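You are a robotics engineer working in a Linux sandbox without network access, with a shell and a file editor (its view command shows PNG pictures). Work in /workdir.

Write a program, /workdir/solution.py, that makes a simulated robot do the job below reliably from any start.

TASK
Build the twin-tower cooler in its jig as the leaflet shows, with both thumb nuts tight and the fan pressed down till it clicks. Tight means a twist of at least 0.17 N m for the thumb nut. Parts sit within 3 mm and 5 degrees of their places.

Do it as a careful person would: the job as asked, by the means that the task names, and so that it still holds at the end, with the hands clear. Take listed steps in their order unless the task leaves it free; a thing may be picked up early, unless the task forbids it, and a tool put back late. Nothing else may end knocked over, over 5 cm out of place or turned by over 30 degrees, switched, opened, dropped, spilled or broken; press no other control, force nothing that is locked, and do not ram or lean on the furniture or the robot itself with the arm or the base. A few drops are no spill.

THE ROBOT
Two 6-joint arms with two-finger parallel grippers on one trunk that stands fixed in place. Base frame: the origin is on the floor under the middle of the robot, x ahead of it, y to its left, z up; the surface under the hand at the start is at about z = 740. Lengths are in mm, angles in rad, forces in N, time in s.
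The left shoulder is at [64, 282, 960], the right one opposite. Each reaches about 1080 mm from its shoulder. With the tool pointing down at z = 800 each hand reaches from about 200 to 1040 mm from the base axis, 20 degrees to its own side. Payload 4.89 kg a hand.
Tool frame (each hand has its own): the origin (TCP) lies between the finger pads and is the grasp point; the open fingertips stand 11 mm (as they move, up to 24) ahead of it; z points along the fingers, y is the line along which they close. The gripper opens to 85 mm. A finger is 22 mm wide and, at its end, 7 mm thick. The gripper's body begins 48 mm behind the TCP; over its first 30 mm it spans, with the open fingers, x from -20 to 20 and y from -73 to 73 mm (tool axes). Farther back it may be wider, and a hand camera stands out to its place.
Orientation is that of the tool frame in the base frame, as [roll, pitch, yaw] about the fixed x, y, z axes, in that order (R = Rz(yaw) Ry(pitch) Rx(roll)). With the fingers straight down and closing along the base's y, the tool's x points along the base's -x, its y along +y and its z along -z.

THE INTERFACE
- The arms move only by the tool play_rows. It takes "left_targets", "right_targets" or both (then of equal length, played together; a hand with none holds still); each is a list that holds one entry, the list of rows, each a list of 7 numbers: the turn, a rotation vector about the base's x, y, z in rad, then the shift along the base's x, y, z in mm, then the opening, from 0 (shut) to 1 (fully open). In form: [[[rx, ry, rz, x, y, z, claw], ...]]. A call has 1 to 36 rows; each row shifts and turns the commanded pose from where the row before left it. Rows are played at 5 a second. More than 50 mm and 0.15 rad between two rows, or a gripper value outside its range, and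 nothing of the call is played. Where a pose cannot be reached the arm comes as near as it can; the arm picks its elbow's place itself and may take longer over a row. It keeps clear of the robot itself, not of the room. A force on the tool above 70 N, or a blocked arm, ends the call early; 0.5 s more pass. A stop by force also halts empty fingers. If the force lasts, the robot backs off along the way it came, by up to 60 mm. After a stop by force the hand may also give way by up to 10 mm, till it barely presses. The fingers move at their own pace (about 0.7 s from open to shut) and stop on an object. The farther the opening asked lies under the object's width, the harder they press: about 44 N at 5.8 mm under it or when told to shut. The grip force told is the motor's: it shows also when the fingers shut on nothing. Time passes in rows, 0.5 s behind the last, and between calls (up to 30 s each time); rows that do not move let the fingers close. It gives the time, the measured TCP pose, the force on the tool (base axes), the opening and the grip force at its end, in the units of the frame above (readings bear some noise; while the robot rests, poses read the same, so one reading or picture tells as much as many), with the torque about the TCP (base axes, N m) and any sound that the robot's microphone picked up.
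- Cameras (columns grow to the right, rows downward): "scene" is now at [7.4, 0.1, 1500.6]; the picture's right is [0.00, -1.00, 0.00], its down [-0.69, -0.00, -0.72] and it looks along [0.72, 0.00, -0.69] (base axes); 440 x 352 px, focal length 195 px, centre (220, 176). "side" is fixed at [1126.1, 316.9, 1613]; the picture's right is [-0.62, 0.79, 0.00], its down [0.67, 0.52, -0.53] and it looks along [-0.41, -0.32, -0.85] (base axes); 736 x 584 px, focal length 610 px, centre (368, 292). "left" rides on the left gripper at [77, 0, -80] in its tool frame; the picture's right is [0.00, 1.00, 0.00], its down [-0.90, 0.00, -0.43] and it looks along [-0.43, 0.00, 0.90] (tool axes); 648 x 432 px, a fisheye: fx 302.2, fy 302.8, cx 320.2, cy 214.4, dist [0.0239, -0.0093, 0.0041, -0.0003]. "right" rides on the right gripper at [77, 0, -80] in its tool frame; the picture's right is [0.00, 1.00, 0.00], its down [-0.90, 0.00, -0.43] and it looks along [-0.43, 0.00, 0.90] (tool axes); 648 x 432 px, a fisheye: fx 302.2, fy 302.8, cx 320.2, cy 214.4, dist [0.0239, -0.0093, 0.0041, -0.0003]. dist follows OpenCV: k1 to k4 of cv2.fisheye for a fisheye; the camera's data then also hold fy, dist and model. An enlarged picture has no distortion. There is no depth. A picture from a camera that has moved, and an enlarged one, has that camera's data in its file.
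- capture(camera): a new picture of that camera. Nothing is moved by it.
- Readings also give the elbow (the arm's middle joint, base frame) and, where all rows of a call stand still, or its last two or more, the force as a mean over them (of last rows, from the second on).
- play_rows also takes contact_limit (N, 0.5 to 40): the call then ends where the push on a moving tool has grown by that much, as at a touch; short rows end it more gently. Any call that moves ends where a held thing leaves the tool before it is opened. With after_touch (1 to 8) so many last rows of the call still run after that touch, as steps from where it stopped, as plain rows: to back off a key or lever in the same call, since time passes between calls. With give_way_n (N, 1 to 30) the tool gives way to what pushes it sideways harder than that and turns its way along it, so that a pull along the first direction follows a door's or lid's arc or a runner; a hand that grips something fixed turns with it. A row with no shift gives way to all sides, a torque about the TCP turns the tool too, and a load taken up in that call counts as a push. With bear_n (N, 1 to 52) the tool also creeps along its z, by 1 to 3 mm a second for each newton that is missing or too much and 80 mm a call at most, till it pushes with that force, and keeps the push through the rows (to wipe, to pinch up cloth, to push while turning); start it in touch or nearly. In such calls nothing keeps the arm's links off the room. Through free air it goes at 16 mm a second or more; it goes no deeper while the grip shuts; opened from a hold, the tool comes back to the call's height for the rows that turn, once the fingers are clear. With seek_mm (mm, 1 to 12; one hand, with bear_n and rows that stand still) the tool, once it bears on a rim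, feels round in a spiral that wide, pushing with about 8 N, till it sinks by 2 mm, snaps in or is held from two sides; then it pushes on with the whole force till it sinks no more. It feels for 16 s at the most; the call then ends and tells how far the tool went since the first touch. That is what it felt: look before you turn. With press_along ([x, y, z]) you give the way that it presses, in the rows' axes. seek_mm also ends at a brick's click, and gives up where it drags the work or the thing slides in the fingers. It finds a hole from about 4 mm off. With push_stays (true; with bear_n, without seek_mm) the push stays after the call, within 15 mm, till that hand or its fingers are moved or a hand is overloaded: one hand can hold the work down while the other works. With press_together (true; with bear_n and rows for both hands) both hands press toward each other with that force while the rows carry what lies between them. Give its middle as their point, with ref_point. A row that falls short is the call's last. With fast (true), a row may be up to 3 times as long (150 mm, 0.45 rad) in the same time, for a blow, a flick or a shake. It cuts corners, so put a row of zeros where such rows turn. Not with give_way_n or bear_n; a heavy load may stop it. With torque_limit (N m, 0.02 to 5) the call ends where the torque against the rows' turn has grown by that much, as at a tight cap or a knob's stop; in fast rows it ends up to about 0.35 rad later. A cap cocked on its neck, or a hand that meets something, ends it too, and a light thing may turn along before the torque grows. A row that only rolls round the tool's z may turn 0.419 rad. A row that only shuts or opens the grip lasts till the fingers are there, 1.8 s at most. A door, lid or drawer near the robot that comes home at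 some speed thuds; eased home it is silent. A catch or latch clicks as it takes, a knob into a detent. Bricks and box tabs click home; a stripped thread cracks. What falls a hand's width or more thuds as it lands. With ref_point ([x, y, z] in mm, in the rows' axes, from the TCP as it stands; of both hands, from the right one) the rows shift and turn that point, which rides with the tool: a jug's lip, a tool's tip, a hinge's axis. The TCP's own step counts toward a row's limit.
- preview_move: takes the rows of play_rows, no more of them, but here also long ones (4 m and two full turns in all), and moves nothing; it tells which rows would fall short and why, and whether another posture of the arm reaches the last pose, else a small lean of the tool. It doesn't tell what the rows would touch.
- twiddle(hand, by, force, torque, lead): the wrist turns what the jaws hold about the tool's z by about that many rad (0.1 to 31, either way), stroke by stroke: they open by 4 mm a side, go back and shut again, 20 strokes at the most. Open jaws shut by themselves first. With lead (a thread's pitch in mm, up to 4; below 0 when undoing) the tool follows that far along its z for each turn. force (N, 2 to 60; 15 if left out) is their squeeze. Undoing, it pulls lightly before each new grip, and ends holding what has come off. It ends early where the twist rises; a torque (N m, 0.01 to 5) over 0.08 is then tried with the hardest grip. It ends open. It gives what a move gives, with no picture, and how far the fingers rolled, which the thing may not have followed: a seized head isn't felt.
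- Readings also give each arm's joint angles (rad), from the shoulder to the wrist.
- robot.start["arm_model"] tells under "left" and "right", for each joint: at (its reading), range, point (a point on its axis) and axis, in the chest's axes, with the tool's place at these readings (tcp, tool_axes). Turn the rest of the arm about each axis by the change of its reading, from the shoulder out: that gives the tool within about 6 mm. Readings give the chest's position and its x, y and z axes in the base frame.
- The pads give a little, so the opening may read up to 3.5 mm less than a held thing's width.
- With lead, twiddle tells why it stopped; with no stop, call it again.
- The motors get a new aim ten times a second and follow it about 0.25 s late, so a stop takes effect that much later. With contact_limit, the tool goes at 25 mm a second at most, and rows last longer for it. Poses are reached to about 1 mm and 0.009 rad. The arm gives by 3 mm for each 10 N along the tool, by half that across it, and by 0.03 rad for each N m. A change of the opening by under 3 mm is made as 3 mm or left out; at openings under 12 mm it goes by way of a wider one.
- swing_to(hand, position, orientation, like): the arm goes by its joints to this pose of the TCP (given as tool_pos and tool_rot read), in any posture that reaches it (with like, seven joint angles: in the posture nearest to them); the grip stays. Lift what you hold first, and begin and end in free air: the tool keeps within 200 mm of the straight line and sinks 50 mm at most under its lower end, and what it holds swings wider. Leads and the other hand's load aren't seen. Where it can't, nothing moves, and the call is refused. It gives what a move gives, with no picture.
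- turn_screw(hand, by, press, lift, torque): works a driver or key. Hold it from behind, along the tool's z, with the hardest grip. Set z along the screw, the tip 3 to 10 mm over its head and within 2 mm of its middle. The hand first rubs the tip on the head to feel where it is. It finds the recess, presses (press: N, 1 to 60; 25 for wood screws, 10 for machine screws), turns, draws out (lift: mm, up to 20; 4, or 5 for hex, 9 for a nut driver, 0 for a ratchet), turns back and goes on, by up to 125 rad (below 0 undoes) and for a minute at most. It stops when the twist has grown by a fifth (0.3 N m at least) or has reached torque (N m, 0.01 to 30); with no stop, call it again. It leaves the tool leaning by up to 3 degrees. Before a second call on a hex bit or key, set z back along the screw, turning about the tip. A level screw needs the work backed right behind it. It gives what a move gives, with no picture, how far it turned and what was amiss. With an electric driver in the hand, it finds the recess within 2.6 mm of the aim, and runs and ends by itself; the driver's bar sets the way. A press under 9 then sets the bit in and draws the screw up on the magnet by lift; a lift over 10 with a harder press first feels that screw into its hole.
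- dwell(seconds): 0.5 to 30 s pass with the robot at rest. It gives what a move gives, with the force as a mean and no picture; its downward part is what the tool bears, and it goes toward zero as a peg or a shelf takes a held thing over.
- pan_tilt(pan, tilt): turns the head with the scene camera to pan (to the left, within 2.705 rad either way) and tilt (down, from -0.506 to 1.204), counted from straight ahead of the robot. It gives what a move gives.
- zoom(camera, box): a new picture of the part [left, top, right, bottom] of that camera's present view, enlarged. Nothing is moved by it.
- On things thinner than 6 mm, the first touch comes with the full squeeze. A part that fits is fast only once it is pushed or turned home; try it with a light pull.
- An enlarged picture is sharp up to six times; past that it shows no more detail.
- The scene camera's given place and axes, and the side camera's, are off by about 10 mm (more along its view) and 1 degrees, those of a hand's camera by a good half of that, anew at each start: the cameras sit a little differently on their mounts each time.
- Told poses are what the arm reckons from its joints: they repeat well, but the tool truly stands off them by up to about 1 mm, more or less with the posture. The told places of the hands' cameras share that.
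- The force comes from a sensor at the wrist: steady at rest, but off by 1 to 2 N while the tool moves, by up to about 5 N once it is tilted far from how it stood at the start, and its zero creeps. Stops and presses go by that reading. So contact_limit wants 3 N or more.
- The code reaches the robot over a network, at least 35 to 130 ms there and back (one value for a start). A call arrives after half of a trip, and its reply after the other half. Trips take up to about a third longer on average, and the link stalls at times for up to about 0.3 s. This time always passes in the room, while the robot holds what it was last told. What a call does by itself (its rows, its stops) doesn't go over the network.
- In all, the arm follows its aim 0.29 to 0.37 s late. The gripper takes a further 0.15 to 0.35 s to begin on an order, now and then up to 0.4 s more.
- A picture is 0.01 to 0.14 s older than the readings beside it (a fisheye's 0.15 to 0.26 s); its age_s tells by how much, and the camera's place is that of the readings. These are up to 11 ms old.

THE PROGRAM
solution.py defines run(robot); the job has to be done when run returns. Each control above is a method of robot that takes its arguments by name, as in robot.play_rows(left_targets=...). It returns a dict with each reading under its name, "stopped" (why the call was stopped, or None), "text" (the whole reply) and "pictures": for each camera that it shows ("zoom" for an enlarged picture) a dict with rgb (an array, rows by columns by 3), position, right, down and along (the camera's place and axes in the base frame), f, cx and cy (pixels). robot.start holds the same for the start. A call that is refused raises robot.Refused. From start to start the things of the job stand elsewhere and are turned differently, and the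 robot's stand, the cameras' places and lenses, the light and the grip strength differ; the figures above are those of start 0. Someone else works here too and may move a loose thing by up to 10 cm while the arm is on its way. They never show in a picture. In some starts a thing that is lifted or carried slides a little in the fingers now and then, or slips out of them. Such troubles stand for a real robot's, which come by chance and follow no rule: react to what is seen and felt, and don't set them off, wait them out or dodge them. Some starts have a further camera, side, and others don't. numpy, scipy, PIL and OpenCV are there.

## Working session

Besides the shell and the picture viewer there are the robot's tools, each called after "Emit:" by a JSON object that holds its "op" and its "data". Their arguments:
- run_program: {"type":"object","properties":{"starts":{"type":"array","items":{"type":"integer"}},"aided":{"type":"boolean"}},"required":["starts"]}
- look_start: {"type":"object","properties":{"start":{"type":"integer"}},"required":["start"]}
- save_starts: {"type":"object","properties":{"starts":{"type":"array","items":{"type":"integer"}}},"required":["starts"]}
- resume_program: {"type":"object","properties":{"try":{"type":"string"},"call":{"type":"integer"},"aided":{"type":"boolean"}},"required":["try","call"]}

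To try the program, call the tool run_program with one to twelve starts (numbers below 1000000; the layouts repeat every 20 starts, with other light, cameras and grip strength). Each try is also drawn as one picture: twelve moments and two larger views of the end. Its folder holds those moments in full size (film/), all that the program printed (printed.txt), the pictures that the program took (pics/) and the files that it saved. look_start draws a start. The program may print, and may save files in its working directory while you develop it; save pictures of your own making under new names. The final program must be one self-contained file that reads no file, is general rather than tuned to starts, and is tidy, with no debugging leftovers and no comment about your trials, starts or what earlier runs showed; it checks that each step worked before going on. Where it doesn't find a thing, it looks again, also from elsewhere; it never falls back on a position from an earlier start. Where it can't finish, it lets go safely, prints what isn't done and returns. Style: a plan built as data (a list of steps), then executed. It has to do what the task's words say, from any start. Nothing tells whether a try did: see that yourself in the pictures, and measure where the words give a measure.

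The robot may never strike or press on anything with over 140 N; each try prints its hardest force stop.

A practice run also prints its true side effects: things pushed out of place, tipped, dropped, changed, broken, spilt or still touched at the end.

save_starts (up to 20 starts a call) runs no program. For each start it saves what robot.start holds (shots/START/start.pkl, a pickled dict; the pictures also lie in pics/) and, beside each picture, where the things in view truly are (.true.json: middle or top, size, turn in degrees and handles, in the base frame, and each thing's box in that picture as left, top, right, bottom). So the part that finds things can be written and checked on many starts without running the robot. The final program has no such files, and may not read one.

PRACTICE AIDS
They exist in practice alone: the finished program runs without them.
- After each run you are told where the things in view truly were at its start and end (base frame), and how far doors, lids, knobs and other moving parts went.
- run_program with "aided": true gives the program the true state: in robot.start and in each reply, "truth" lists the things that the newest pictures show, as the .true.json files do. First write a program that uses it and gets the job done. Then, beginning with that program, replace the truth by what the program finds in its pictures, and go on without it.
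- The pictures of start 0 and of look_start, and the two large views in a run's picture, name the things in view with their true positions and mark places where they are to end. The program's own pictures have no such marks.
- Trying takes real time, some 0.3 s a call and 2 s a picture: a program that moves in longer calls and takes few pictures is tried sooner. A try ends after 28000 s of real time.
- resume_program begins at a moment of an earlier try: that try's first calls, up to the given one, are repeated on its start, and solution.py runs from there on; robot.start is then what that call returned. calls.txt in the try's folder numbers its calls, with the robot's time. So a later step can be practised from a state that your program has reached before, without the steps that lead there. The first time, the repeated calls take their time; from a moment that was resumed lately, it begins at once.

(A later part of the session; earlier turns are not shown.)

```bash
cd /workdir && ls && wc -l src/* && cat mk.sh && cat src/d_search.py
```

```text
__pycache__
ana0.py
dev
m.png
m1.png
m2.png
mk.sh
mont.py
pics
runs
shots
solution.py
src
src_018
src_019
src_020
start0
  221 src/a_geom.py
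  121 src/b_models.py
  199 src/c_vision.py
  304 src/d_search.py
  142 src/e_arm.py
  130 src/f_plan.py
  469 src/g_job.py
 1586 total
#!/bin/sh
cd /workdir; cat src/a_geom.py src/b_models.py src/c_vision.py src/d_search.py src/e_arm.py src/f_plan.py src/g_job.py "$@" > solution.py; python -m py_compile solution.py
# ---------------------------------------------------------------- finding things by colour and outline

CHROMA = {'green': [(-0.35, -0.08), (0, 0), (0.12, 0.04)], 'pale': [(0.22, 0.11), (0.28, 0.07)],
          'blue': [(-0.65, 0.53), (-0.1, 0.43), (0.15, 0.27)], 'copper': [(0.38, 0.05), (0.65, -0.12), (0.8, -0.35)],
          'brass': [(0.3, -0.05), (0.45, -0.2), (0.5, -0.8), (0.27, -0.4)], 'red': [(0.55, 0.05), (0.9, -0.05), (1.25, -0.45)],
          'orange': [(0.6, -0.3), (0.8, -0.65), (1.1, -0.9)]}
CELL = 2.5
VOXEL = CELL * np.array([1, 1, 2])
FARTHEST = 1060
FLAT = np.array([6, 6, 0.3, 0, 0, 0.1])
SNUG = np.array([2, 2, 1, 0.04, 0.04, 0.03])
LOOSE = np.array([6, 6, 8, 0.15, 0.15, 0.1])
MAT = np.dstack(np.meshgrid(np.arange(300, 1220, CELL), np.arange(-600, 600, CELL), indexing='ij'))


@functools.lru_cache(None)
def chroma_tables():
    """For each colour, how well each chroma (against the mat's, from -2 to 2) suits it."""
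    grid = np.dstack(np.mgrid[-2:2:0.02, -2:2:0.02])
    away = {colour: np.min([np.linalg.norm(grid - p, axis=2) for a, b in zip(path, path[1:]) for p in np.linspace(a, b, 15)], 0)
            for colour, path in CHROMA.items()}
    nearest = np.min(list(away.values()), 0)
    slack = 0.02 + 0.2 * np.minimum(away['green'], away['pale'])
    return {colour: np.exp(-((d - nearest) / slack) ** 2).astype(np.float32) for colour, d in away.items()}


def likeness(view):
    """For each colour, how well each pixel suits it."""
    light, red, blue = np.moveaxis(view.features, 2, 0)
    mat = (red < -0.12) & (blue < 0.06) & (light > 4.5)
    bright, *tint = np.median(view.features[mat], 0) if mat.sum() > 200 else (5.1, -0.24, -0.1)
    i, j = (np.clip((c - t + 2) / 0.02 + 0.5, 0, 199).astype(int) for c, t in zip((red, blue), tint))
    like = {colour: table[i, j] for colour, table in chroma_tables().items()}
    like['copper'] = np.maximum(like['copper'], 0.8 * like['brass'])
    for shiny in ('copper', 'brass'):
        like[shiny] = np.maximum(like[shiny], 0.5 * like['pale'] * (light > 5.45))
    like['black'] = np.maximum(like['pale'] * np.clip((bright - 0.2 - light) / 0.25, 0, 1), light < 3.8)
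    like['pale'] = like['pale'] * (light > 4.0)
    like['fins'] = np.maximum(like['pale'], like['black'])
    like['print'] = 1 - like['green']
    like['mat'] = like['green'] * (red < tint[0] + 0.11)
    return {colour: np.float32(image) for colour, image in like.items()}


def silhouettes(view, posed, grow=0):
    """For each colour, the pixels that the solids of that colour cover."""
    masks = {}
    for shape, T in posed:
        for solid in shape.solids:
            mask = masks.setdefault(solid.colour, np.zeros(view.size[::-1], np.uint8))
            outline = cv2.convexHull(view.project(apply(T, solid.points)).clip(-2e4, 2e4).round().astype(np.int32))
            cv2.fillConvexPoly(mask, outline, 1)
    return {colour: cv2.dilate(mask, np.ones((2 * grow + 1,) * 2)) for colour, mask in masks.items()}


@functools.lru_cache(None)
def stencil(kind, rest):
    """The lower part of a resting thing from above: its height, its pose, and weights for each colour and its rim."""
    T = kind.rests[rest]
    middle = apply(T, kind.shape.middle)[:2]
    reach = int(kind.shape.radius / CELL) + 4
    cells = np.dstack(np.mgrid[-reach:reach + 1, -reach:reach + 1]) * CELL + middle
    starts = apply(inv(T), np.c_[cells.reshape(-1, 2), np.full(cells.size // 2, 300)])
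    entries = kind.shape.entries(starts, np.tile(-300 * T[2, :3], (len(starts), 1)))
    tops = 300 * (1 - entries.min(0).reshape(cells.shape[:2]))
    colours = np.array([str(s.colour) for s in kind.shape.solids])[entries.argmin(0).reshape(tops.shape)]
    covered = np.isfinite(tops)
    low = covered & (tops < tops[covered].min() + 45)
    masks = {c: (low & (colours == c)).astype(np.float32) for c in kind.colours if (low & (colours == c)).any()}
    total = sum(np.sqrt(mask.sum()) for mask in masks.values())
    rim = cv2.dilate(low.astype(np.float32), np.ones((7, 7))) * ~covered
    return np.median(tops[low]), shift(*-middle) @ T, {c: m / np.sqrt(m.sum()) / total for c, m in masks.items()}, rim / rim.sum()


@functools.lru_cache(None)
def probes(kind):
    """Points in and just outside a thing, with the number of the colour to be found there and their weights."""
    shape, random = kind.shape, np.random.default_rng(0)
    points = random.uniform(shape.points.min(0) - 9, shape.points.max(0) + 9, (20000, 3))
    depths = np.array([solid.depth(points) for solid in shape.solids])
    colours = np.array([str(solid.colour) for solid in shape.solids])[depths.argmin(0)]
    inner = [points[(np.abs(depths.min(0) + 3) < 1.5) & (colours == c)][:60 // len(kind.colours)] for c in kind.colours]
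    groups = [*inner, points[np.abs(depths.min(0) - 6) < 2][:60]]
    shares = [1 / len(inner)] * len(inner) + [-0.7]
    return (np.vstack(groups), np.hstack([[n] * len(group) for n, group in enumerate(groups)]),
            np.hstack([[share / len(group)] * len(group) for share, group in zip(shares, groups)]))


def filling(kind, spaces, spins, places):
    """For many poses: how well the thing fills, and no more than fills, the spaces that have its colours."""
    points, space, weights = probes(kind)
    cells = ((points @ spins.as_matrix().transpose(0, 2, 1) + places[:, None] - (*MAT[0, 0], TABLE)) / VOXEL).round().astype(int)
    inside = cells.clip(0, np.array(spaces.shape[1:]) - 1)
    return (spaces[(space, *np.moveaxis(inside, 2, 0))] * (inside == cells).all(2)) @ weights


def meeting(shape, some, view, steps, spins, places):
    """For many poses: how well some of a shape's edge points run along the steps in a view."""
    at, axes, eyes = shape.at[some], spins.as_matrix().transpose(0, 2, 1), spins.inv().apply(view.pose[:3, 3] - places)
    front1, front2 = (eyes @ n[some].T > (at * n[some]).sum(1) for n in (shape.n1, shape.n2))
    shown = np.where(shape.crease[some], front1 | front2, front1 ^ front2)
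    uv, onward = (view.project(points @ axes + places[:, None]) for points in (at, at + shape.along[some]))
    along = ((onward - uv) @ (1, 1j)) ** 2
    return -((sample(steps, uv) @ (1, -1j) * along).real / (np.abs(along) + 1e-3) * shown).sum(1) / (shown.sum(1) + 3)


def climb(kind, seeds, spaces, grains, count=1200, most=6):
    """The best few of many random poses through the seed points, after each has climbed toward colours and edges."""
    shape, (points, _, weights), random = kind.shape, probes(kind), np.random.default_rng(len(seeds))
    odds = shape.weight * (0.15 + shape.crease)
    some = random.choice(len(odds), 70, p=odds / odds.sum())
    spins = Rotation.from_quat(random.normal(size=(count, 4)))
    places = random.choice(seeds, count) - spins.apply(random.choice(points[weights > 0], count))
    for blur in (4, 2.5, 1.2):
        soft = [(view, cv2.GaussianBlur(steps, (0, 0), blur * scale) * np.float32(np.hypot(1, 0.8 * blur * scale))) for view, scale, steps in grains]
        soft = [(view, steps / np.maximum(1, np.linalg.norm(steps, axis=2, keepdims=True) / 0.8)) for view, steps in soft]

        def score(*poses):
            return filling(kind, spaces, *poses) + 2 * sum(meeting(shape, some, *each, *poses) / len(soft) for each in soft)

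        scores = score(spins, places)
        for stride in blur * np.geomspace(3, 0.8, 45):
            spun = Rotation.from_rotvec(random.normal(size=places.shape) * stride / shape.radius) * spins
            pivots = random.choice(points, len(places))
            moved = places + spins.apply(pivots) - spun.apply(pivots) + random.normal(size=places.shape) * stride / 3
            new = score(spun, moved)
            better = (new > scores)[:, None]
            spins = Rotation.from_quat(np.where(better, spun.as_quat(), spins.as_quat()))
            places, scores = np.where(better, moved, places), np.maximum(scores, new)
        keep = np.argsort(-scores)[:len(scores) * 2 // 3]
        spins, places = spins[keep], places[keep]
    found = []
    for T in map(frame, places, spins.as_matrix()):
        if len(found) < most and not any(kind.same(T, U, 10, 0.3) for U in found):
            found.append(T)
    return found


def cell_of(point):
    return tuple(((point[:2] - MAT[0, 0]) / CELL).clip(0, np.array(MAT.shape[:2]) - 1).astype(int))


def spare_room(free, posed):
    """For each cell of the table, how far it is from cells that are not free or lie under one of the posed shapes."""
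    free = free.copy()
    for shape, T in posed:
        cells = (apply(T, shape.points)[:, 1::-1] - MAT[0, 0, ::-1]) / CELL
        cv2.fillConvexPoly(free, cv2.convexHull(cells.astype(np.int32)), 0)
    return CELL * cv2.distanceTransform(free, cv2.DIST_L2, 5)


def correlate(image, weights, yaw):
    spin = cv2.getRotationMatrix2D((len(weights) // 2,) * 2, float(yaw), 1)
    return cv2.filter2D(image, -1, cv2.warpAffine(weights, spin, weights.shape), borderType=cv2.BORDER_CONSTANT)


class Search:
    """Looks for things on the mat, in those parts of some views that the known things leave unexplained."""

    def __init__(self, views, known=()):
        self.sharp, self.views, self.known = views, [view.halved() for view in views], []
        self.like = [likeness(view) for view in self.views]
        self.open = [1 - silhouettes(view, [(view.fingers, view.tool)], 2)[None].astype(np.float32) for view in self.views]
        self.taken = [np.zeros_like(free) for free in self.open]
        self.mat = np.zeros(MAT.shape[:2], np.uint8)
        patches = cv2.findContours(self.bare('mat'), cv2.RETR_EXTERNAL, cv2.CHAIN_APPROX_SIMPLE)[0]
        if patches:
            cv2.fillConvexPoly(self.mat, cv2.convexHull(max(patches, key=cv2.contourArea)), 1)
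        for shape, T in known:
            self.explain(shape, T)

    def explain(self, shape, T):
        """Take a thing as known: its pixels count as mat from now on."""
        self.known.append((shape, T))
        if shape is LEAFLET.shape:
            self.mat[(spare_room(self.mat, [(BEHIND_LEAFLET, T)]) == 0) | (MAT[..., 0] > FARTHEST)] = 0
        for view, like, before in zip(self.views, self.like, self.taken):
            masks = silhouettes(view, [(shape, T)], 2)
            taken = np.max([mask if colour in (None, 'print') else mask * like[colour] for colour, mask in masks.items()], 0)
            like.update({c: np.float32(np.maximum(image, taken) if c == 'green' else image * (1 - taken)) for c, image in like.items()})
            np.maximum(before, taken, out=before)

    def bare(self, colour='green'):
        """The cells of the table that show the mat or a known thing."""
        green = self.from_above([colour], 0)[0][colour] > 0.6
        return cv2.morphologyEx(green.astype(np.uint8), cv2.MORPH_OPEN, np.ones((5, 5)))

    def from_above(self, colours, height, fewest=1):
        """How well each cell of a level plane suits each colour in the mean, and the mat at best, over all views."""
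        grid, totals, empty = ((*MAT[0, 0], TABLE + height), CELL, MAT.shape[:2]), 0, 0
        for view, like, free in zip(self.views, self.like, self.open):
            layers = view.on_level(cv2.merge([free, *(free * like[c] for c in ('green', *colours))]), *grid)
            totals, empty = totals + layers, np.maximum(empty, layers[..., 1])
        return {c: totals[..., 2 + n] / np.maximum(totals[..., 0], fewest) for n, c in enumerate(colours)}, empty

    def guesses(self, kind, rest, most=12):
        """Rough poses at which the thing's stencil suits the colours best."""
        height, T, weights, rim = stencil(kind, rest)
        maps, empty = self.from_above(weights, height)
        yaws = np.arange(0, 360 / kind.turns if T[2, 2] > 0.99 else 360, 10)
        if kind is LEAFLET:
            yaws = np.arange(-120, -59, 2.5)
        scores = [sum(correlate(maps[c], w, yaw) for c, w in weights.items()) * (0.15 + 0.85 * correlate(empty, rim, yaw))
                  for yaw in yaws]
        best, which = np.max(scores, 0) * self.mat, np.argmax(scores, 0)
        found = []
        while len(found) < most and best.max() > 0.2:
            cell = np.unravel_index(best.argmax(), best.shape)
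            found.append(shift(*MAT[cell], TABLE) @ turn(z=np.radians(yaws[which[cell]])) @ T)
            best[np.linalg.norm(MAT - MAT[cell], axis=2) < max(22, kind.shape.radius / 3)] = 0
        return found

    def tumbles(self, kind):
        """Rough poses, any way up, where the thing's colours crowd most: at the first known thing, and at two others."""
        layers = [self.from_above(kind.colours, height, 3)[0] for height in np.arange(0, 150, VOXEL[2])]
        spaces = np.array([[layer[c] ** 2 * self.mat for layer in layers] for c in kind.colours]).transpose(0, 2, 3, 1)
        spaces, radius = np.concatenate([spaces, spaces.max(0, keepdims=True)]), kind.shape.radius
        crowd = cv2.GaussianBlur(spaces[-1].max(2), (0, 0), radius / 2 / CELL)
        others = [thing for thing in self.known[1:] if thing[0] is not LEAFLET.shape]
        for supports in (self.known[:1], others, others):
            peak = np.unravel_index((crowd * (spare_room(np.ones_like(self.mat), supports) < radius)).argmax(), crowd.shape)
            near = np.linalg.norm(MAT - MAT[peak], axis=2) < 1.3 * radius
            crowd[near] = 0
            space = spaces[-1] * near[..., None]
            seeds = np.argwhere(space > 0.5 * ndimage.minimum_filter(space, (2, 2, 1)).max()) * VOXEL + (*MAT[0, 0], TABLE)
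            if len(seeds):
                yield from climb(kind, seeds, spaces, self.grains(kind, np.median(seeds, 0)))

    def grains(self, kind, place):
        """For the sharpest views of a place: the view, its pixels to a millimetre, and its steps near the thing's colours.

        A step is a pair of numbers, up to 1 long, that points at twice its angle in the picture.
        """
        found = []
        for view, like in zip(self.views, self.like):
            if view.clear(place + corners((-25, 25), (-25, 25), 0), [(s, T) for s, T in self.known if s is LEAFLET.shape]).all():
                step = (cv2.Sobel(view.features, -1, 1, 0) + 1j * cv2.Sobel(view.features, -1, 0, 1)) / 4
                square = (step * step).sum(2)
                square *= cv2.dilate(np.max([like[c] for c in kind.colours], 0), np.ones((5, 5))) / (np.abs(square) + 0.15 ** 2)
                found.append((view, view.picture['f'] / np.linalg.norm(view.pose[:3, 3] - place), np.dstack([square.real, square.imag])))
        return sorted(found, key=second)[-5:]

    def showing(self, shape, T):
        return [v for v in self.sharp if v.contains(v.project(apply(T, shape.points))).mean() > 0.3]

    def colour_share(self, shape, T):
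        """The share of a posed shape's pixels that have its colours; a part may be hidden, but no colour lacking."""
        suited, shown, whole, each = 0, 0, 1, 0
        for view, like, free, taken in zip(self.views, self.like, self.open, self.taken):
            masks = {c: mask * free for c, mask in silhouettes(view, [(shape, T)]).items() if c}
            covered = np.max(list(masks.values()), 0)
            suited += np.max([mask * like[c] for c, mask in masks.items()], 0).sum()
            shown, whole = shown + (covered * (1 - taken)).sum(), whole + covered.sum()
            each += np.array([((mask * like[c]).sum(), 0.15 * mask.sum() + 0.1) for c, mask in masks.items()])
        return suited / max(shown, 0.4 * whole) * min(1, *each[:, 0] / each[:, 1])

    def can_lie(self, shape, T):
        """Whether a posed shape is over the mat and rests on it or on known things, without being inside them."""
        points = apply(T, shape.at)
        gap = np.min([points[:, 2] - TABLE, *(other.depth(apply(inv(U), points)) for other, U in self.near(shape, T, 10))], 0)
        return self.mat[cell_of(points.mean(0))] and gap.min() < 4 and (gap < -3).mean() < 0.04

    def near(self, shape, T, reach):
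        middle = apply(T, shape.middle)
        return [(s, U) for s, U in self.known if np.linalg.norm(apply(U, s.middle) - middle) < s.radius + shape.radius + reach]

    def refined(self, kind, T, free):
        """How well the edges are borne out, and the pose, after fitting them."""
        views, near = self.showing(kind.shape, T), self.near(kind.shape, T, 100)
        for reach in (np.clip(kind.shape.radius / 4, 9, 20), 6, 3) if kind.shape.radius > 50 or free[3] else (9, 3):
            T, quality = fit(kind.shape, T, views, free, reach, near)
        return quality, T

    def at_hints(self, kind, hints):
        """Fitted poses near given ones."""
        for T in hints:
            if self.colour_share(kind.shape, T) > 0.3:
                yield self.refined(kind, T, FLAT if kind.lies_level(T) else SNUG)

    def at_rest(self, kind, rest=0):
        """Fitted poses in one of a thing's ways of lying on the table."""
        for T in self.guesses(kind, rest):
            if self.colour_share(kind.shape, T) > 0.33:
                spun = [nudged(T, np.r_[0, 0, 0, 0, 0, a], apply(T, kind.shape.middle)) for a in (0, np.pi / 2)]
                quality, T = max((self.refined(kind, U, FLAT) for U in spun[:1 + (kind in (PACK, COVER, HOLDER))]), key=first)
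                leaning = self.refined(kind, raised(T, 8), LOOSE) if kind is FAN else (0, T)
                yield max((quality, T), (leaning[0] - 0.03, leaning[1]), key=first)

    def anyhow(self, kind, hints):
        """Fitted poses of a thing that may lie any way up, and on top of others."""
        level = [found for rest in range(len(kind.rests)) for found in self.at_rest(kind, rest)]
        starts = [raised(T, 8) for _, T in level] + [T for T in [*hints, *self.tumbles(kind)] if self.colour_share(kind.shape, T) > 0.3]
        leaning = [(quality - 0.03, T) for quality, T in (self.refined(kind, T, LOOSE) for T in starts)]
        return [(quality, T) for quality, T in level + leaning if self.can_lie(kind.shape, T)]

    def best(self, kind, candidates, count, least):
        """The scores and poses of up to so many things of a kind; those that score enough then count as known."""
        pool = list(candidates)
        for _ in range(count if pool else 0):
            score, T = max(((quality * np.sqrt(self.colour_share(kind.shape, T)), T) for quality, T in pool), key=first)
            yield score, T
            if score <= least:
                break
            self.explain(kind.shape, T)
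```

```bash
cd /workdir && cat dev/t25.py && ls dev && ls runs | tail -40
```

```text
# replay of many stock pickles: scores of what is found
import sys
__name__='x'; exec(open('/workdir/dev/t9.py').read())
_best=Search.best; OUT=[]
def best(self,kind,cands,count,least):
    for s,T in _best(self,kind,cands,count,least):
        OUT.append((kind,s,T,least)); yield s,T
Search.best=best
for f in sys.argv[1:]:
    OUT.clear(); J,V=load(f); t=time.time(); r=J.take_stock(V,list(J.parts))
    print(f[9:].replace('start','').replace('/stock','/')[:-4],len(V),'v',*[f'{"*"*(l in (LIKELY,LIKELY-0.12))}{k.name[-5:]}{tuple(map(int,apply(T,k.shape.middle)))}t{np.degrees(np.arccos(T[2,2].clip(-1,1))):.0f}:{s:.2f}'.replace(', ',',') for k,s,T,l in OUT if s<0.58 or l in (LIKELY,LIKELY-0.12)],'UNSURE'*(not r[1]),f'{time.time()-t:.0f}s',flush=True)
a1.py
brief.sh
cal.pkl
cal2.pkl
case_200_009.pkl
case_204_006.pkl
case_205_054.pkl
case_207_034.pkl
col.py
col2.pkl
col2.py
dbg.py
dbg2.py
drop.py
dropcfg.py
exp1.py
lf.py
lib0.py
m1.py
m2.py
m3.py
m4.py
meas.py
missing.py
run1.py
run2.py
run3.py
run4.py
st.pkl
sub.py
sv.py
t1.py
t10.py
t11.py
t12.py
t13.py
t14.py
t15.py
t16.py
t17.py
t18.py
t19.py
t2.py
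t20.py
t21.py
t22.py
t23.py
t24.py
t25.py
t26.py
t27.py
t3.py
t4.py
t5.py
t6.py
t7.py
t8.py
t9.py
016_start121
016_start127
017_start121
017_start122
017_start125
017_start127
018_start130
018_start131
018_start132
018_start133
018_start134
018_start135
018_start136
018_start137
018_start138
018_start139
018_start140
018_start144
019_start200
019_start201
019_start203
019_start204
019_start205
019_start207
019_start208
019_start212
019_start213
019_start216
019_start218
019_start219
020_start202
020_start206
020_start209
020_start210
020_start211
020_start214
020_start215
020_start217
020_start223
020_start239
```

```bash
cd /workdir && cat src/a_geom.py src/b_models.py
```

```text
import collections
import dataclasses
import functools
import itertools
import operator

import cv2
import numpy as np
from scipy import ndimage
from scipy.spatial import ConvexHull
from scipy.spatial.transform import Rotation

# ---------------------------------------------------------------- poses (4 x 4, mm and rad)

TABLE = 740.0
HANDS = ('left', 'right')
STRETCH = 812.0


def frame(pos=(0, 0, 0), rot=None):
    T = np.eye(4)
    T[:3, 3] = pos
    if rot is not None:
        T[:3, :3] = rot
    return T


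def shift(x=0.0, y=0.0, z=0.0):
    return frame((x, y, z))


def turn(x=0.0, y=0.0, z=0.0):
    """The turn by a rotation vector."""
    return frame(rot=cv2.Rodrigues(np.array([x, y, z], float))[0])


def raised(T, by):
    return shift(z=by) @ T


def drawn_back(T, by):
    return T @ shift(z=-by)


def inv(T):
    return frame(-T[:3, :3].T @ T[:3, 3], T[:3, :3].T)


def apply(T, points):
    return np.asarray(points, float) @ T[:3, :3].T + T[:3, 3]


def turn_between(A, B):
    """Rotation vector, in base axes, that takes the orientation of A to that of B."""
    return Rotation.from_matrix(B[:3, :3] @ A[:3, :3].T).as_rotvec()


def angle_between(A, B):
    return np.linalg.norm(turn_between(A, B))


def distance(A, B):
    return np.linalg.norm(A[:3, 3] - B[:3, 3])


def heading(T):
    return np.arctan2(T[1, 0], T[0, 0])


def unit(v):
    return v / np.maximum(np.linalg.norm(v, axis=-1, keepdims=True), 1e-9)


def wrap(angle):
    return (angle + np.pi) % (2 * np.pi) - np.pi


DOWN = turn(y=np.pi)


# ---------------------------------------------------------------- shapes made of convex solids

class Solid:
    """Convex hull of points, as bounding planes and edges."""

    def __init__(self, points, colour=None):
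        self.points, self.colour = np.array(points, float), colour
        hull = ConvexHull(self.points)
        self.planes = np.unique(hull.equations.round(5), axis=0)
        self.low, self.high, self.middle = self.points.min(0), self.points.max(0), self.points.mean(0)
        self.radius = np.linalg.norm(self.points - self.middle, axis=1).max()
        self.edges = []
        for i, corners in enumerate(hull.simplices):
            for k, j in enumerate(hull.neighbors[i]):
                n1, n2 = hull.equations[i, :3], hull.equations[j, :3]
                if i < j and n1 @ n2 < 0.9999:
                    self.edges.append((*self.points[np.delete(corners, k)], n1, n2))

    def depth(self, points):
        """How far points lie outside; below zero inside."""
        return (points @ self.planes[:, :3].T + self.planes[:, 3]).max(-1)

    def entry(self, starts, rays, grow):
        """Share of each ray after which it enters the solid; infinite where it misses."""
        room = grow - starts @ self.planes[:, :3].T - self.planes[:, 3]
        rate = rays @ self.planes[:, :3].T
        t = room / np.where(np.abs(rate) < 1e-9, 1e-9, rate)
        enter = np.where(rate <= -1e-9, t, 0).max(1).clip(0)
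        leave = np.where(rate > -1e-9, t, 1).min(1).clip(None, 1)
        return np.where(enter < leave, enter, np.inf)


def corners(x, y, z):
    return list(itertools.product(*(np.atleast_1d(v) for v in (x, y, z))))


def box(x, y, z, colour=None):
    return Solid(corners(x, y, z), colour)


def circle(middle, radius, axis=(0, 0, 1), sides=20):
    axis = unit(np.array(axis, float))
    u = unit(np.cross(axis, (0, 1, 0) if abs(axis[1]) < 0.9 else (1, 0, 0)))
    a = np.arange(sides)[:, None] * 2 * np.pi / sides
    return np.array(middle) + 1.006 * radius * (np.cos(a) * u + np.sin(a) * np.cross(axis, u))


def rod(x, y, profile, colour=None, sides=20):
    """Upright turned solid; the profile lists (height, radius)."""
    return Solid(np.vstack([circle((x, y, z), r, sides=sides) for z, r in profile]), colour)


def ring(middle, radius, normal=(0, 0, 1)):
    """A circle drawn on a face, such as a hole's rim."""
    points = circle(middle, radius, normal, 20 if radius < 10 else 48)
    return [line(a, b, normal) for a, b in zip(points, np.roll(points, 1, 0))]


def line(a, b, normal=(0, 0, 1)):
    return tuple(np.array(v, float) for v in (a, b, normal, normal))


def mirrored(solids, x=True, y=True):
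    signs = corners([1, -1] if x else 1, [1, -1] if y else 1, 1)
    return [Solid(s.points * sign, s.colour) for s in solids for sign in signs]


class Shape:
    """A thing's solids, with sample points along those of its edges that can show in a picture."""

    def __init__(self, solids, marks=(), spacing=2.5):
        self.solids, self.marks = solids, list(marks)
        self.points = np.vstack([s.points for s in solids])
        self.middle = (self.points.min(0) + self.points.max(0)) / 2
        self.radius = np.linalg.norm(self.points - self.middle, axis=1).max()
        self.middles, self.radii = np.array([s.middle for s in solids]), np.array([s.radius for s in solids])
        rows = []
        for a, b, n1, n2 in [e for s in solids for e in s.edges] + self.marks:
            length = np.linalg.norm(b - a)
            count = int(np.ceil(length / spacing))
            crease = n1 @ n2 < 0.85 or n1 @ n2 > 0.9999
            rows += [[*(a + (b - a) * (k + 0.5) / count), *unit(b - a), *n1, *n2, crease, length / count / spacing]
                     for k in range(count)]
        rows = np.array(rows)
        at, n1, n2 = rows[:, 0:3], rows[:, 6:9], rows[:, 9:12]
        dot = (n1 * n2).sum(1, keepdims=True)
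        past1, past2 = unit(n2 - dot * n1), unit(n1 - dot * n2)
        flush1 = self.inside(at + 0.3 * past1 - 0.05 * n1) & ~self.inside(at + 0.3 * past1 + 0.05 * n1)
        flush2 = self.inside(at + 0.3 * past2 - 0.05 * n2) & ~self.inside(at + 0.3 * past2 + 0.05 * n2)
        seam = (flush1 | flush2) & (dot[:, 0] < 0.9999)
        rows = rows[~seam]
        self.at, self.along, self.n1, self.n2 = np.split(rows[:, :12], 4, axis=1)
        self.crease, self.weight = rows[:, 12] > 0, rows[:, 13]

    def depth(self, points):
        return np.min([s.depth(points) for s in self.solids], axis=0)

    def inside(self, points):
        return self.depth(points) < 0

    def entries(self, starts, rays, grow=0.0):
        """For each solid and ray, the share of the ray after which it enters."""
        out, ways = np.full((len(self.solids), len(starts)), np.inf), unit(rays)
        ahead = self.middles @ ways.T - (starts * ways).sum(1)
        squared = (self.middles ** 2).sum(1)[:, None] - 2 * self.middles @ starts.T + (starts ** 2).sum(1)
        reach = self.radii[:, None] + 2 * abs(grow)
        near = (squared - ahead ** 2 < reach ** 2) & (ahead > -reach)
        for i in np.flatnonzero(near.any(1)):
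            out[i, near[i]] = self.solids[i].entry(starts[near[i]], rays[near[i]], grow)
        return out

    def hides(self, points, eye, grow):
        return np.isfinite(self.entries(points, eye - points, grow)).any(0)

    def gap(self, points, far):
        """Least distance of the points from the shape, or `far` if that is less."""
        points = points[np.linalg.norm(points - self.middle, axis=1) < self.radius + far]
        for solid in self.solids if len(points) else ():
            near = ((points > solid.low - far) & (points < solid.high + far)).all(1)
            if near.any():
                far = min(far, solid.depth(points[near]).min())
            if far < 0:
                break
        return far


def joined(posed):
    """One shape from several, each given with its pose."""
    return Shape([Solid(apply(T, s.points), s.colour) for shape, T in posed for s in shape.solids],
                 [(*apply(T, m[:2]), *np.array(m[2:]) @ T[:3, :3].T) for shape, T in posed for m in shape.marks])


def clearance(shape, T, others, far):
    """Least gap between a posed shape and other posed shapes, or `far` if that is less."""
    for other, U in others:
        if far >= 0 and np.linalg.norm(apply(T, shape.middle) - apply(U, other.middle)) < shape.radius + other.radius + far:
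            far = other.gap(apply(inv(U) @ T, shape.at), far)
            far = shape.gap(apply(inv(T) @ U, other.at), far) if far >= 0 else far
    return far


# ---------------------------------------------------------------- the things; origin under their middle

def slotted_posts(y, foot, top, colour):
    """Two facing posts, each a back wall and three teeth, that guide the legs of two pipes."""
    across = (y - 23, y + 23)
    solids = [Solid(corners((50.8, 59.1), across, (foot, top - 3)) + corners((53.1, 59.1), across, top), colour)]
    for low, high in ((-23, -15.4), (-6.6, 6.6), (15.4, 23)):
        narrow = (y + low + 1.8 * (low > -23), y + high - 1.8 * (high < 23))
        solids.append(Solid(corners((39, 50.8), (y + low, y + high), (foot, top - 3)) + corners((39, 50.8), narrow, top), colour))
    return mirrored(solids, y=False)


def grooved_plate(floor, grooved, ridge, colour):
    """Plate of the base or the clamp, with two grooves from height `grooved` to `ridge`."""
    return [box((-18, 18), (-44, 44), (floor, grooved), colour),
            *(box((-18, 18), y, (grooved, ridge), colour) for y in ((-44, -16), (-6, 6), (16, 44)))]


def plate_pinches(height):
    """Ways to hold a grooved plate: across its width, or by its faces near an edge."""
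    return [*((at, X, 36) for at in corners(0, (0, -30, 30), height)), *((at, Z, 10) for at in corners((-12, 12), (-22, 22), 5))]


def pin(foot, colour):
    return rod(0, 0, [(foot, 4), (foot + 7, 4), (foot + 10, 2.1)], colour)


def bent_tube(path, radius, colour):
    """Mitred tube along a path in the x-z plane."""
    path = np.array(path, float)
    ways = unit(np.diff(path, axis=0))
    a = np.arange(16)[:, None] * np.pi / 8
    hoops = [at + 1.01 * radius * (np.cos(a) * np.cross(u + v, (0, 1, 0)) / (1 + u @ v) + np.sin(a) * (0, 1, 0))
             for at, u, v in zip(path, [ways[0], *ways], [*ways, ways[-1]])]
    return [Solid(np.vstack(pair), colour) for pair in zip(hoops, hoops[1:])]


class Kind:
    """A sort of thing.

    `pinches` lists (point, closing axis, width), `turns` tells how many yaws look alike, and `downs` lists the
    directions in the thing that can point down when it lies on a level surface. `flips` lists the other ways
    up that are just the same, and `twins` those that only have the same outline.
    """

    def __init__(self, name, shape, pinches=(), turns=2, downs=((0, 0, -1),), flips=(), twins=()):
        self.name, self.shape, self.pinches, self.turns, self.twins = name, shape, pinches, turns, twins
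        self.alike = [turn(z=2 * np.pi * k / turns) @ flip for flip in (np.eye(4), *flips) for k in range(turns)]
        self.colours = sorted({s.colour for s in shape.solids} - {None})
        self.rests = [self.levelled(frame(rot=Rotation.align_vectors([(0, 0, -1)], [down])[0].as_matrix())) for down in downs]

    def levelled(self, T, level=0.0):
        """The pose, moved up or down till the thing's lowest point is at that level."""
        return shift(z=level - apply(T, self.shape.points)[:, 2].min()) @ T

    def same(self, T, U, mm, rad):
        """Whether two poses of the thing look alike, within limits."""
        return np.linalg.norm(apply(T - U, self.shape.middle)) < mm and any(angle_between(T @ A, U) < rad for A in self.alike)

    def lies_level(self, T):
        return any(T[2, :3] @ rest[2, :3] > 0.99999 for rest in self.rests)


X, Y, Z = np.eye(3)
JIG = Kind('jig', Shape([
    box((-79.8, 79.8), (-61.9, 61.9), (0, 10), 'red'), *slotted_posts(0, 10, 54, 'red'),
    *mirrored([Solid(corners((18.6, 26), (30, 42), (10, 12.8)) + corners((20.9, 26), (30, 42), 16), 'red')]),
    *mirrored([Solid(corners((-14, 14), (44.6, 52), (10, 12.8)) + corners((-14, 14), (46.9, 52), 16), 'red')], x=False),
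    *mirrored([box((76.5, 100), (-9.8, 9.8), (0, 13.6))], y=False)]))
BASE = Kind('grooved base', Shape([
    *grooved_plate(0, 5.5, 10, 'copper'), *mirrored([rod(0, 33, [(10, 3), (28.2, 3), (29, 2.2)])], x=False)]),
    [((0, 0, 20), Y, 72), *plate_pinches(5)], downs=[-Z, X, (19, 0, 15)])
PIPE = Kind('heat pipe', Shape([
    *bent_tube([(-46, 0, 98.6), (-46, 0, 12.7), (-37.3, 0, 4), (37.3, 0, 4), (46, 0, 12.7), (46, 0, 98.6)], 4, 'copper'),
    *mirrored([rod(46, 0, [(98.6, 4), (108, 1.8)], 'copper', 16)], y=False)]),
    [*((at, axis, 8) for at in corners((-46, 46), 0, (82, 50)) for axis in (X, Y)), ((0, 0, 4), Y, 8), ((0, 0, 4), Z, 8)], downs=[Y])
CLAMP = Kind('clamp block', Shape(
    [*grooved_plate(10, 3, 0, 'pale'), pin(10, 'pale')], ring((0, 33, 10), 3.4) + ring((0, -33, 10), 3.4)),
    [((0, 0, 14), Y, 8), ((0, 0, 14), X, 8), *plate_pinches(5)], downs=[-Z, X, (10, 0, 16)])
NUT = Kind('thumb nut', Shape([rod(0, 0, [(0, 7.5), (12, 7.5)], 'brass'), rod(0, 0, [(12, 11.8), (22, 11.8)], 'brass', 32)]),
           [*(((0, 0, 17), turn(z=a)[:3, 1], 23.6) for a in np.arange(6) * np.pi / 6), ((0, 0, 11), Z, 22)], 24, [-Z, X, Z])
PACK = Kind('fin pack', Shape(
    [box((-25, 25), (-27.6, 27.6), (0, 30), 'fins')], [mark for y in (-11, 11) for mark in ring((0, y, 30), 5.7) + ring((0, y, 0), 5.7, -Z)]),
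    [*(((0, 0, z), axis, width) for z in (18, 12) for axis, width in ((Y, 56), (X, 50))), ((0, 0, 15), Z, 30)],
    downs=[-Z, X, Y], flips=[shift(z=30) @ turn(x=np.pi)])
COVER = Kind('tower cover', Shape(
    [box((-25, 25), (-28, 28), (0, 14), 'blue')], ring((0, 11, 0), 5.7, -Z) + ring((0, -11, 0), 5.7, -Z)),
    [((0, 0, 7.5), Y, 56), ((0, 0, 7.5), X, 50), ((0, 0, 7), Z, 14)], downs=[-Z, X, Y, Z], twins=[shift(z=14) @ turn(x=np.pi)])
FAN = Kind('fan', Shape(
    [box((-18.8, 18.8), (-29.7, 29.7), (24.3, 83.7), 'black'), rod(0, 0, [(0, 10), (24.3, 10)], 'black'),
     box((-6.6, 6.6), (-12.6, 12.6), (83.7, 105.6), 'orange')], ring((18.9, 0, 54), 27.7, X) + ring((-18.9, 0, 54), 27.7, -X)),
    [((0, 0, 95), Y, 26), ((0, 0, 95), X, 13.2), ((0, 0, 54), Y, 60), ((0, 0, 70), X, 38)], downs=[X, -Z, Y])
HOLDER = Kind('pipe holder', Shape([
    box((-64, 64), (-58, 58), (0, 8), 'pale'), *slotted_posts(33, 8, 40, 'pale'), *slotted_posts(-33, 8, 40, 'pale')]))
REST = Kind('fan rest', Shape([box((-36, 36), (-36, 36), (0, 16), 'pale'), pin(16, 'pale')]), turns=4)
LEAFLET = Kind('leaflet', Shape([Solid(corners((-210, 210), (-96.5, 96.5), 0) + corners((-210, 210), 38.5, 265), 'print')], spacing=6), turns=1)


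def fingertip(width):
    """How far the fingertips stand ahead of the TCP at an opening."""
    return np.sqrt(57.15 ** 2 - (width / 2 - 5.3) ** 2) - 32.5


@functools.lru_cache(None)
def jaws(width):
    """The fingers and the palm at an opening, in the tool frame."""
    y, tip, pivot = width / 2, fingertip(width), -64 - 0.26 * width
    knuckle = corners((-13.5, 13.5), (y + 5, y + 31), tip - 45)
    finger = [box((-11, 11), (y, y + 7.5), (tip - 37.5, tip)),
              Solid(corners((-7, 7), (y + 7.5, y + 14), tip - 6) + knuckle),
              Solid(knuckle + corners((-19.5, 19.5), (y + 1, y + 14), tip - 46) + corners((-19.5, 19.5), (8, 20), -85)
                    + corners((-13.5, 13.5), 63 + 0.05 * width, (pivot - 6, pivot + 6)))]
    return Shape([*mirrored(finger, x=False), box((-20, 20), (-20, 20), (-101, -48))], spacing=4)


WRIST = Shape([box((-20, 20), (-42, 42), (-110, -80)), box((-56, -37), (-16, 16), (-120, -82)), box((38, 98), (-14, 14), (-118, -82)),
               rod(0, 0, [(-101, 38), (-190, 42)], sides=8)], spacing=6)
BEHIND_LEAFLET = Shape([box((-260, 260), (-30, 600), (0, 1))], spacing=50)
JIG_ROOM = Shape([box((-80, 80), (-68, 68), (0, 150))], spacing=6)
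```

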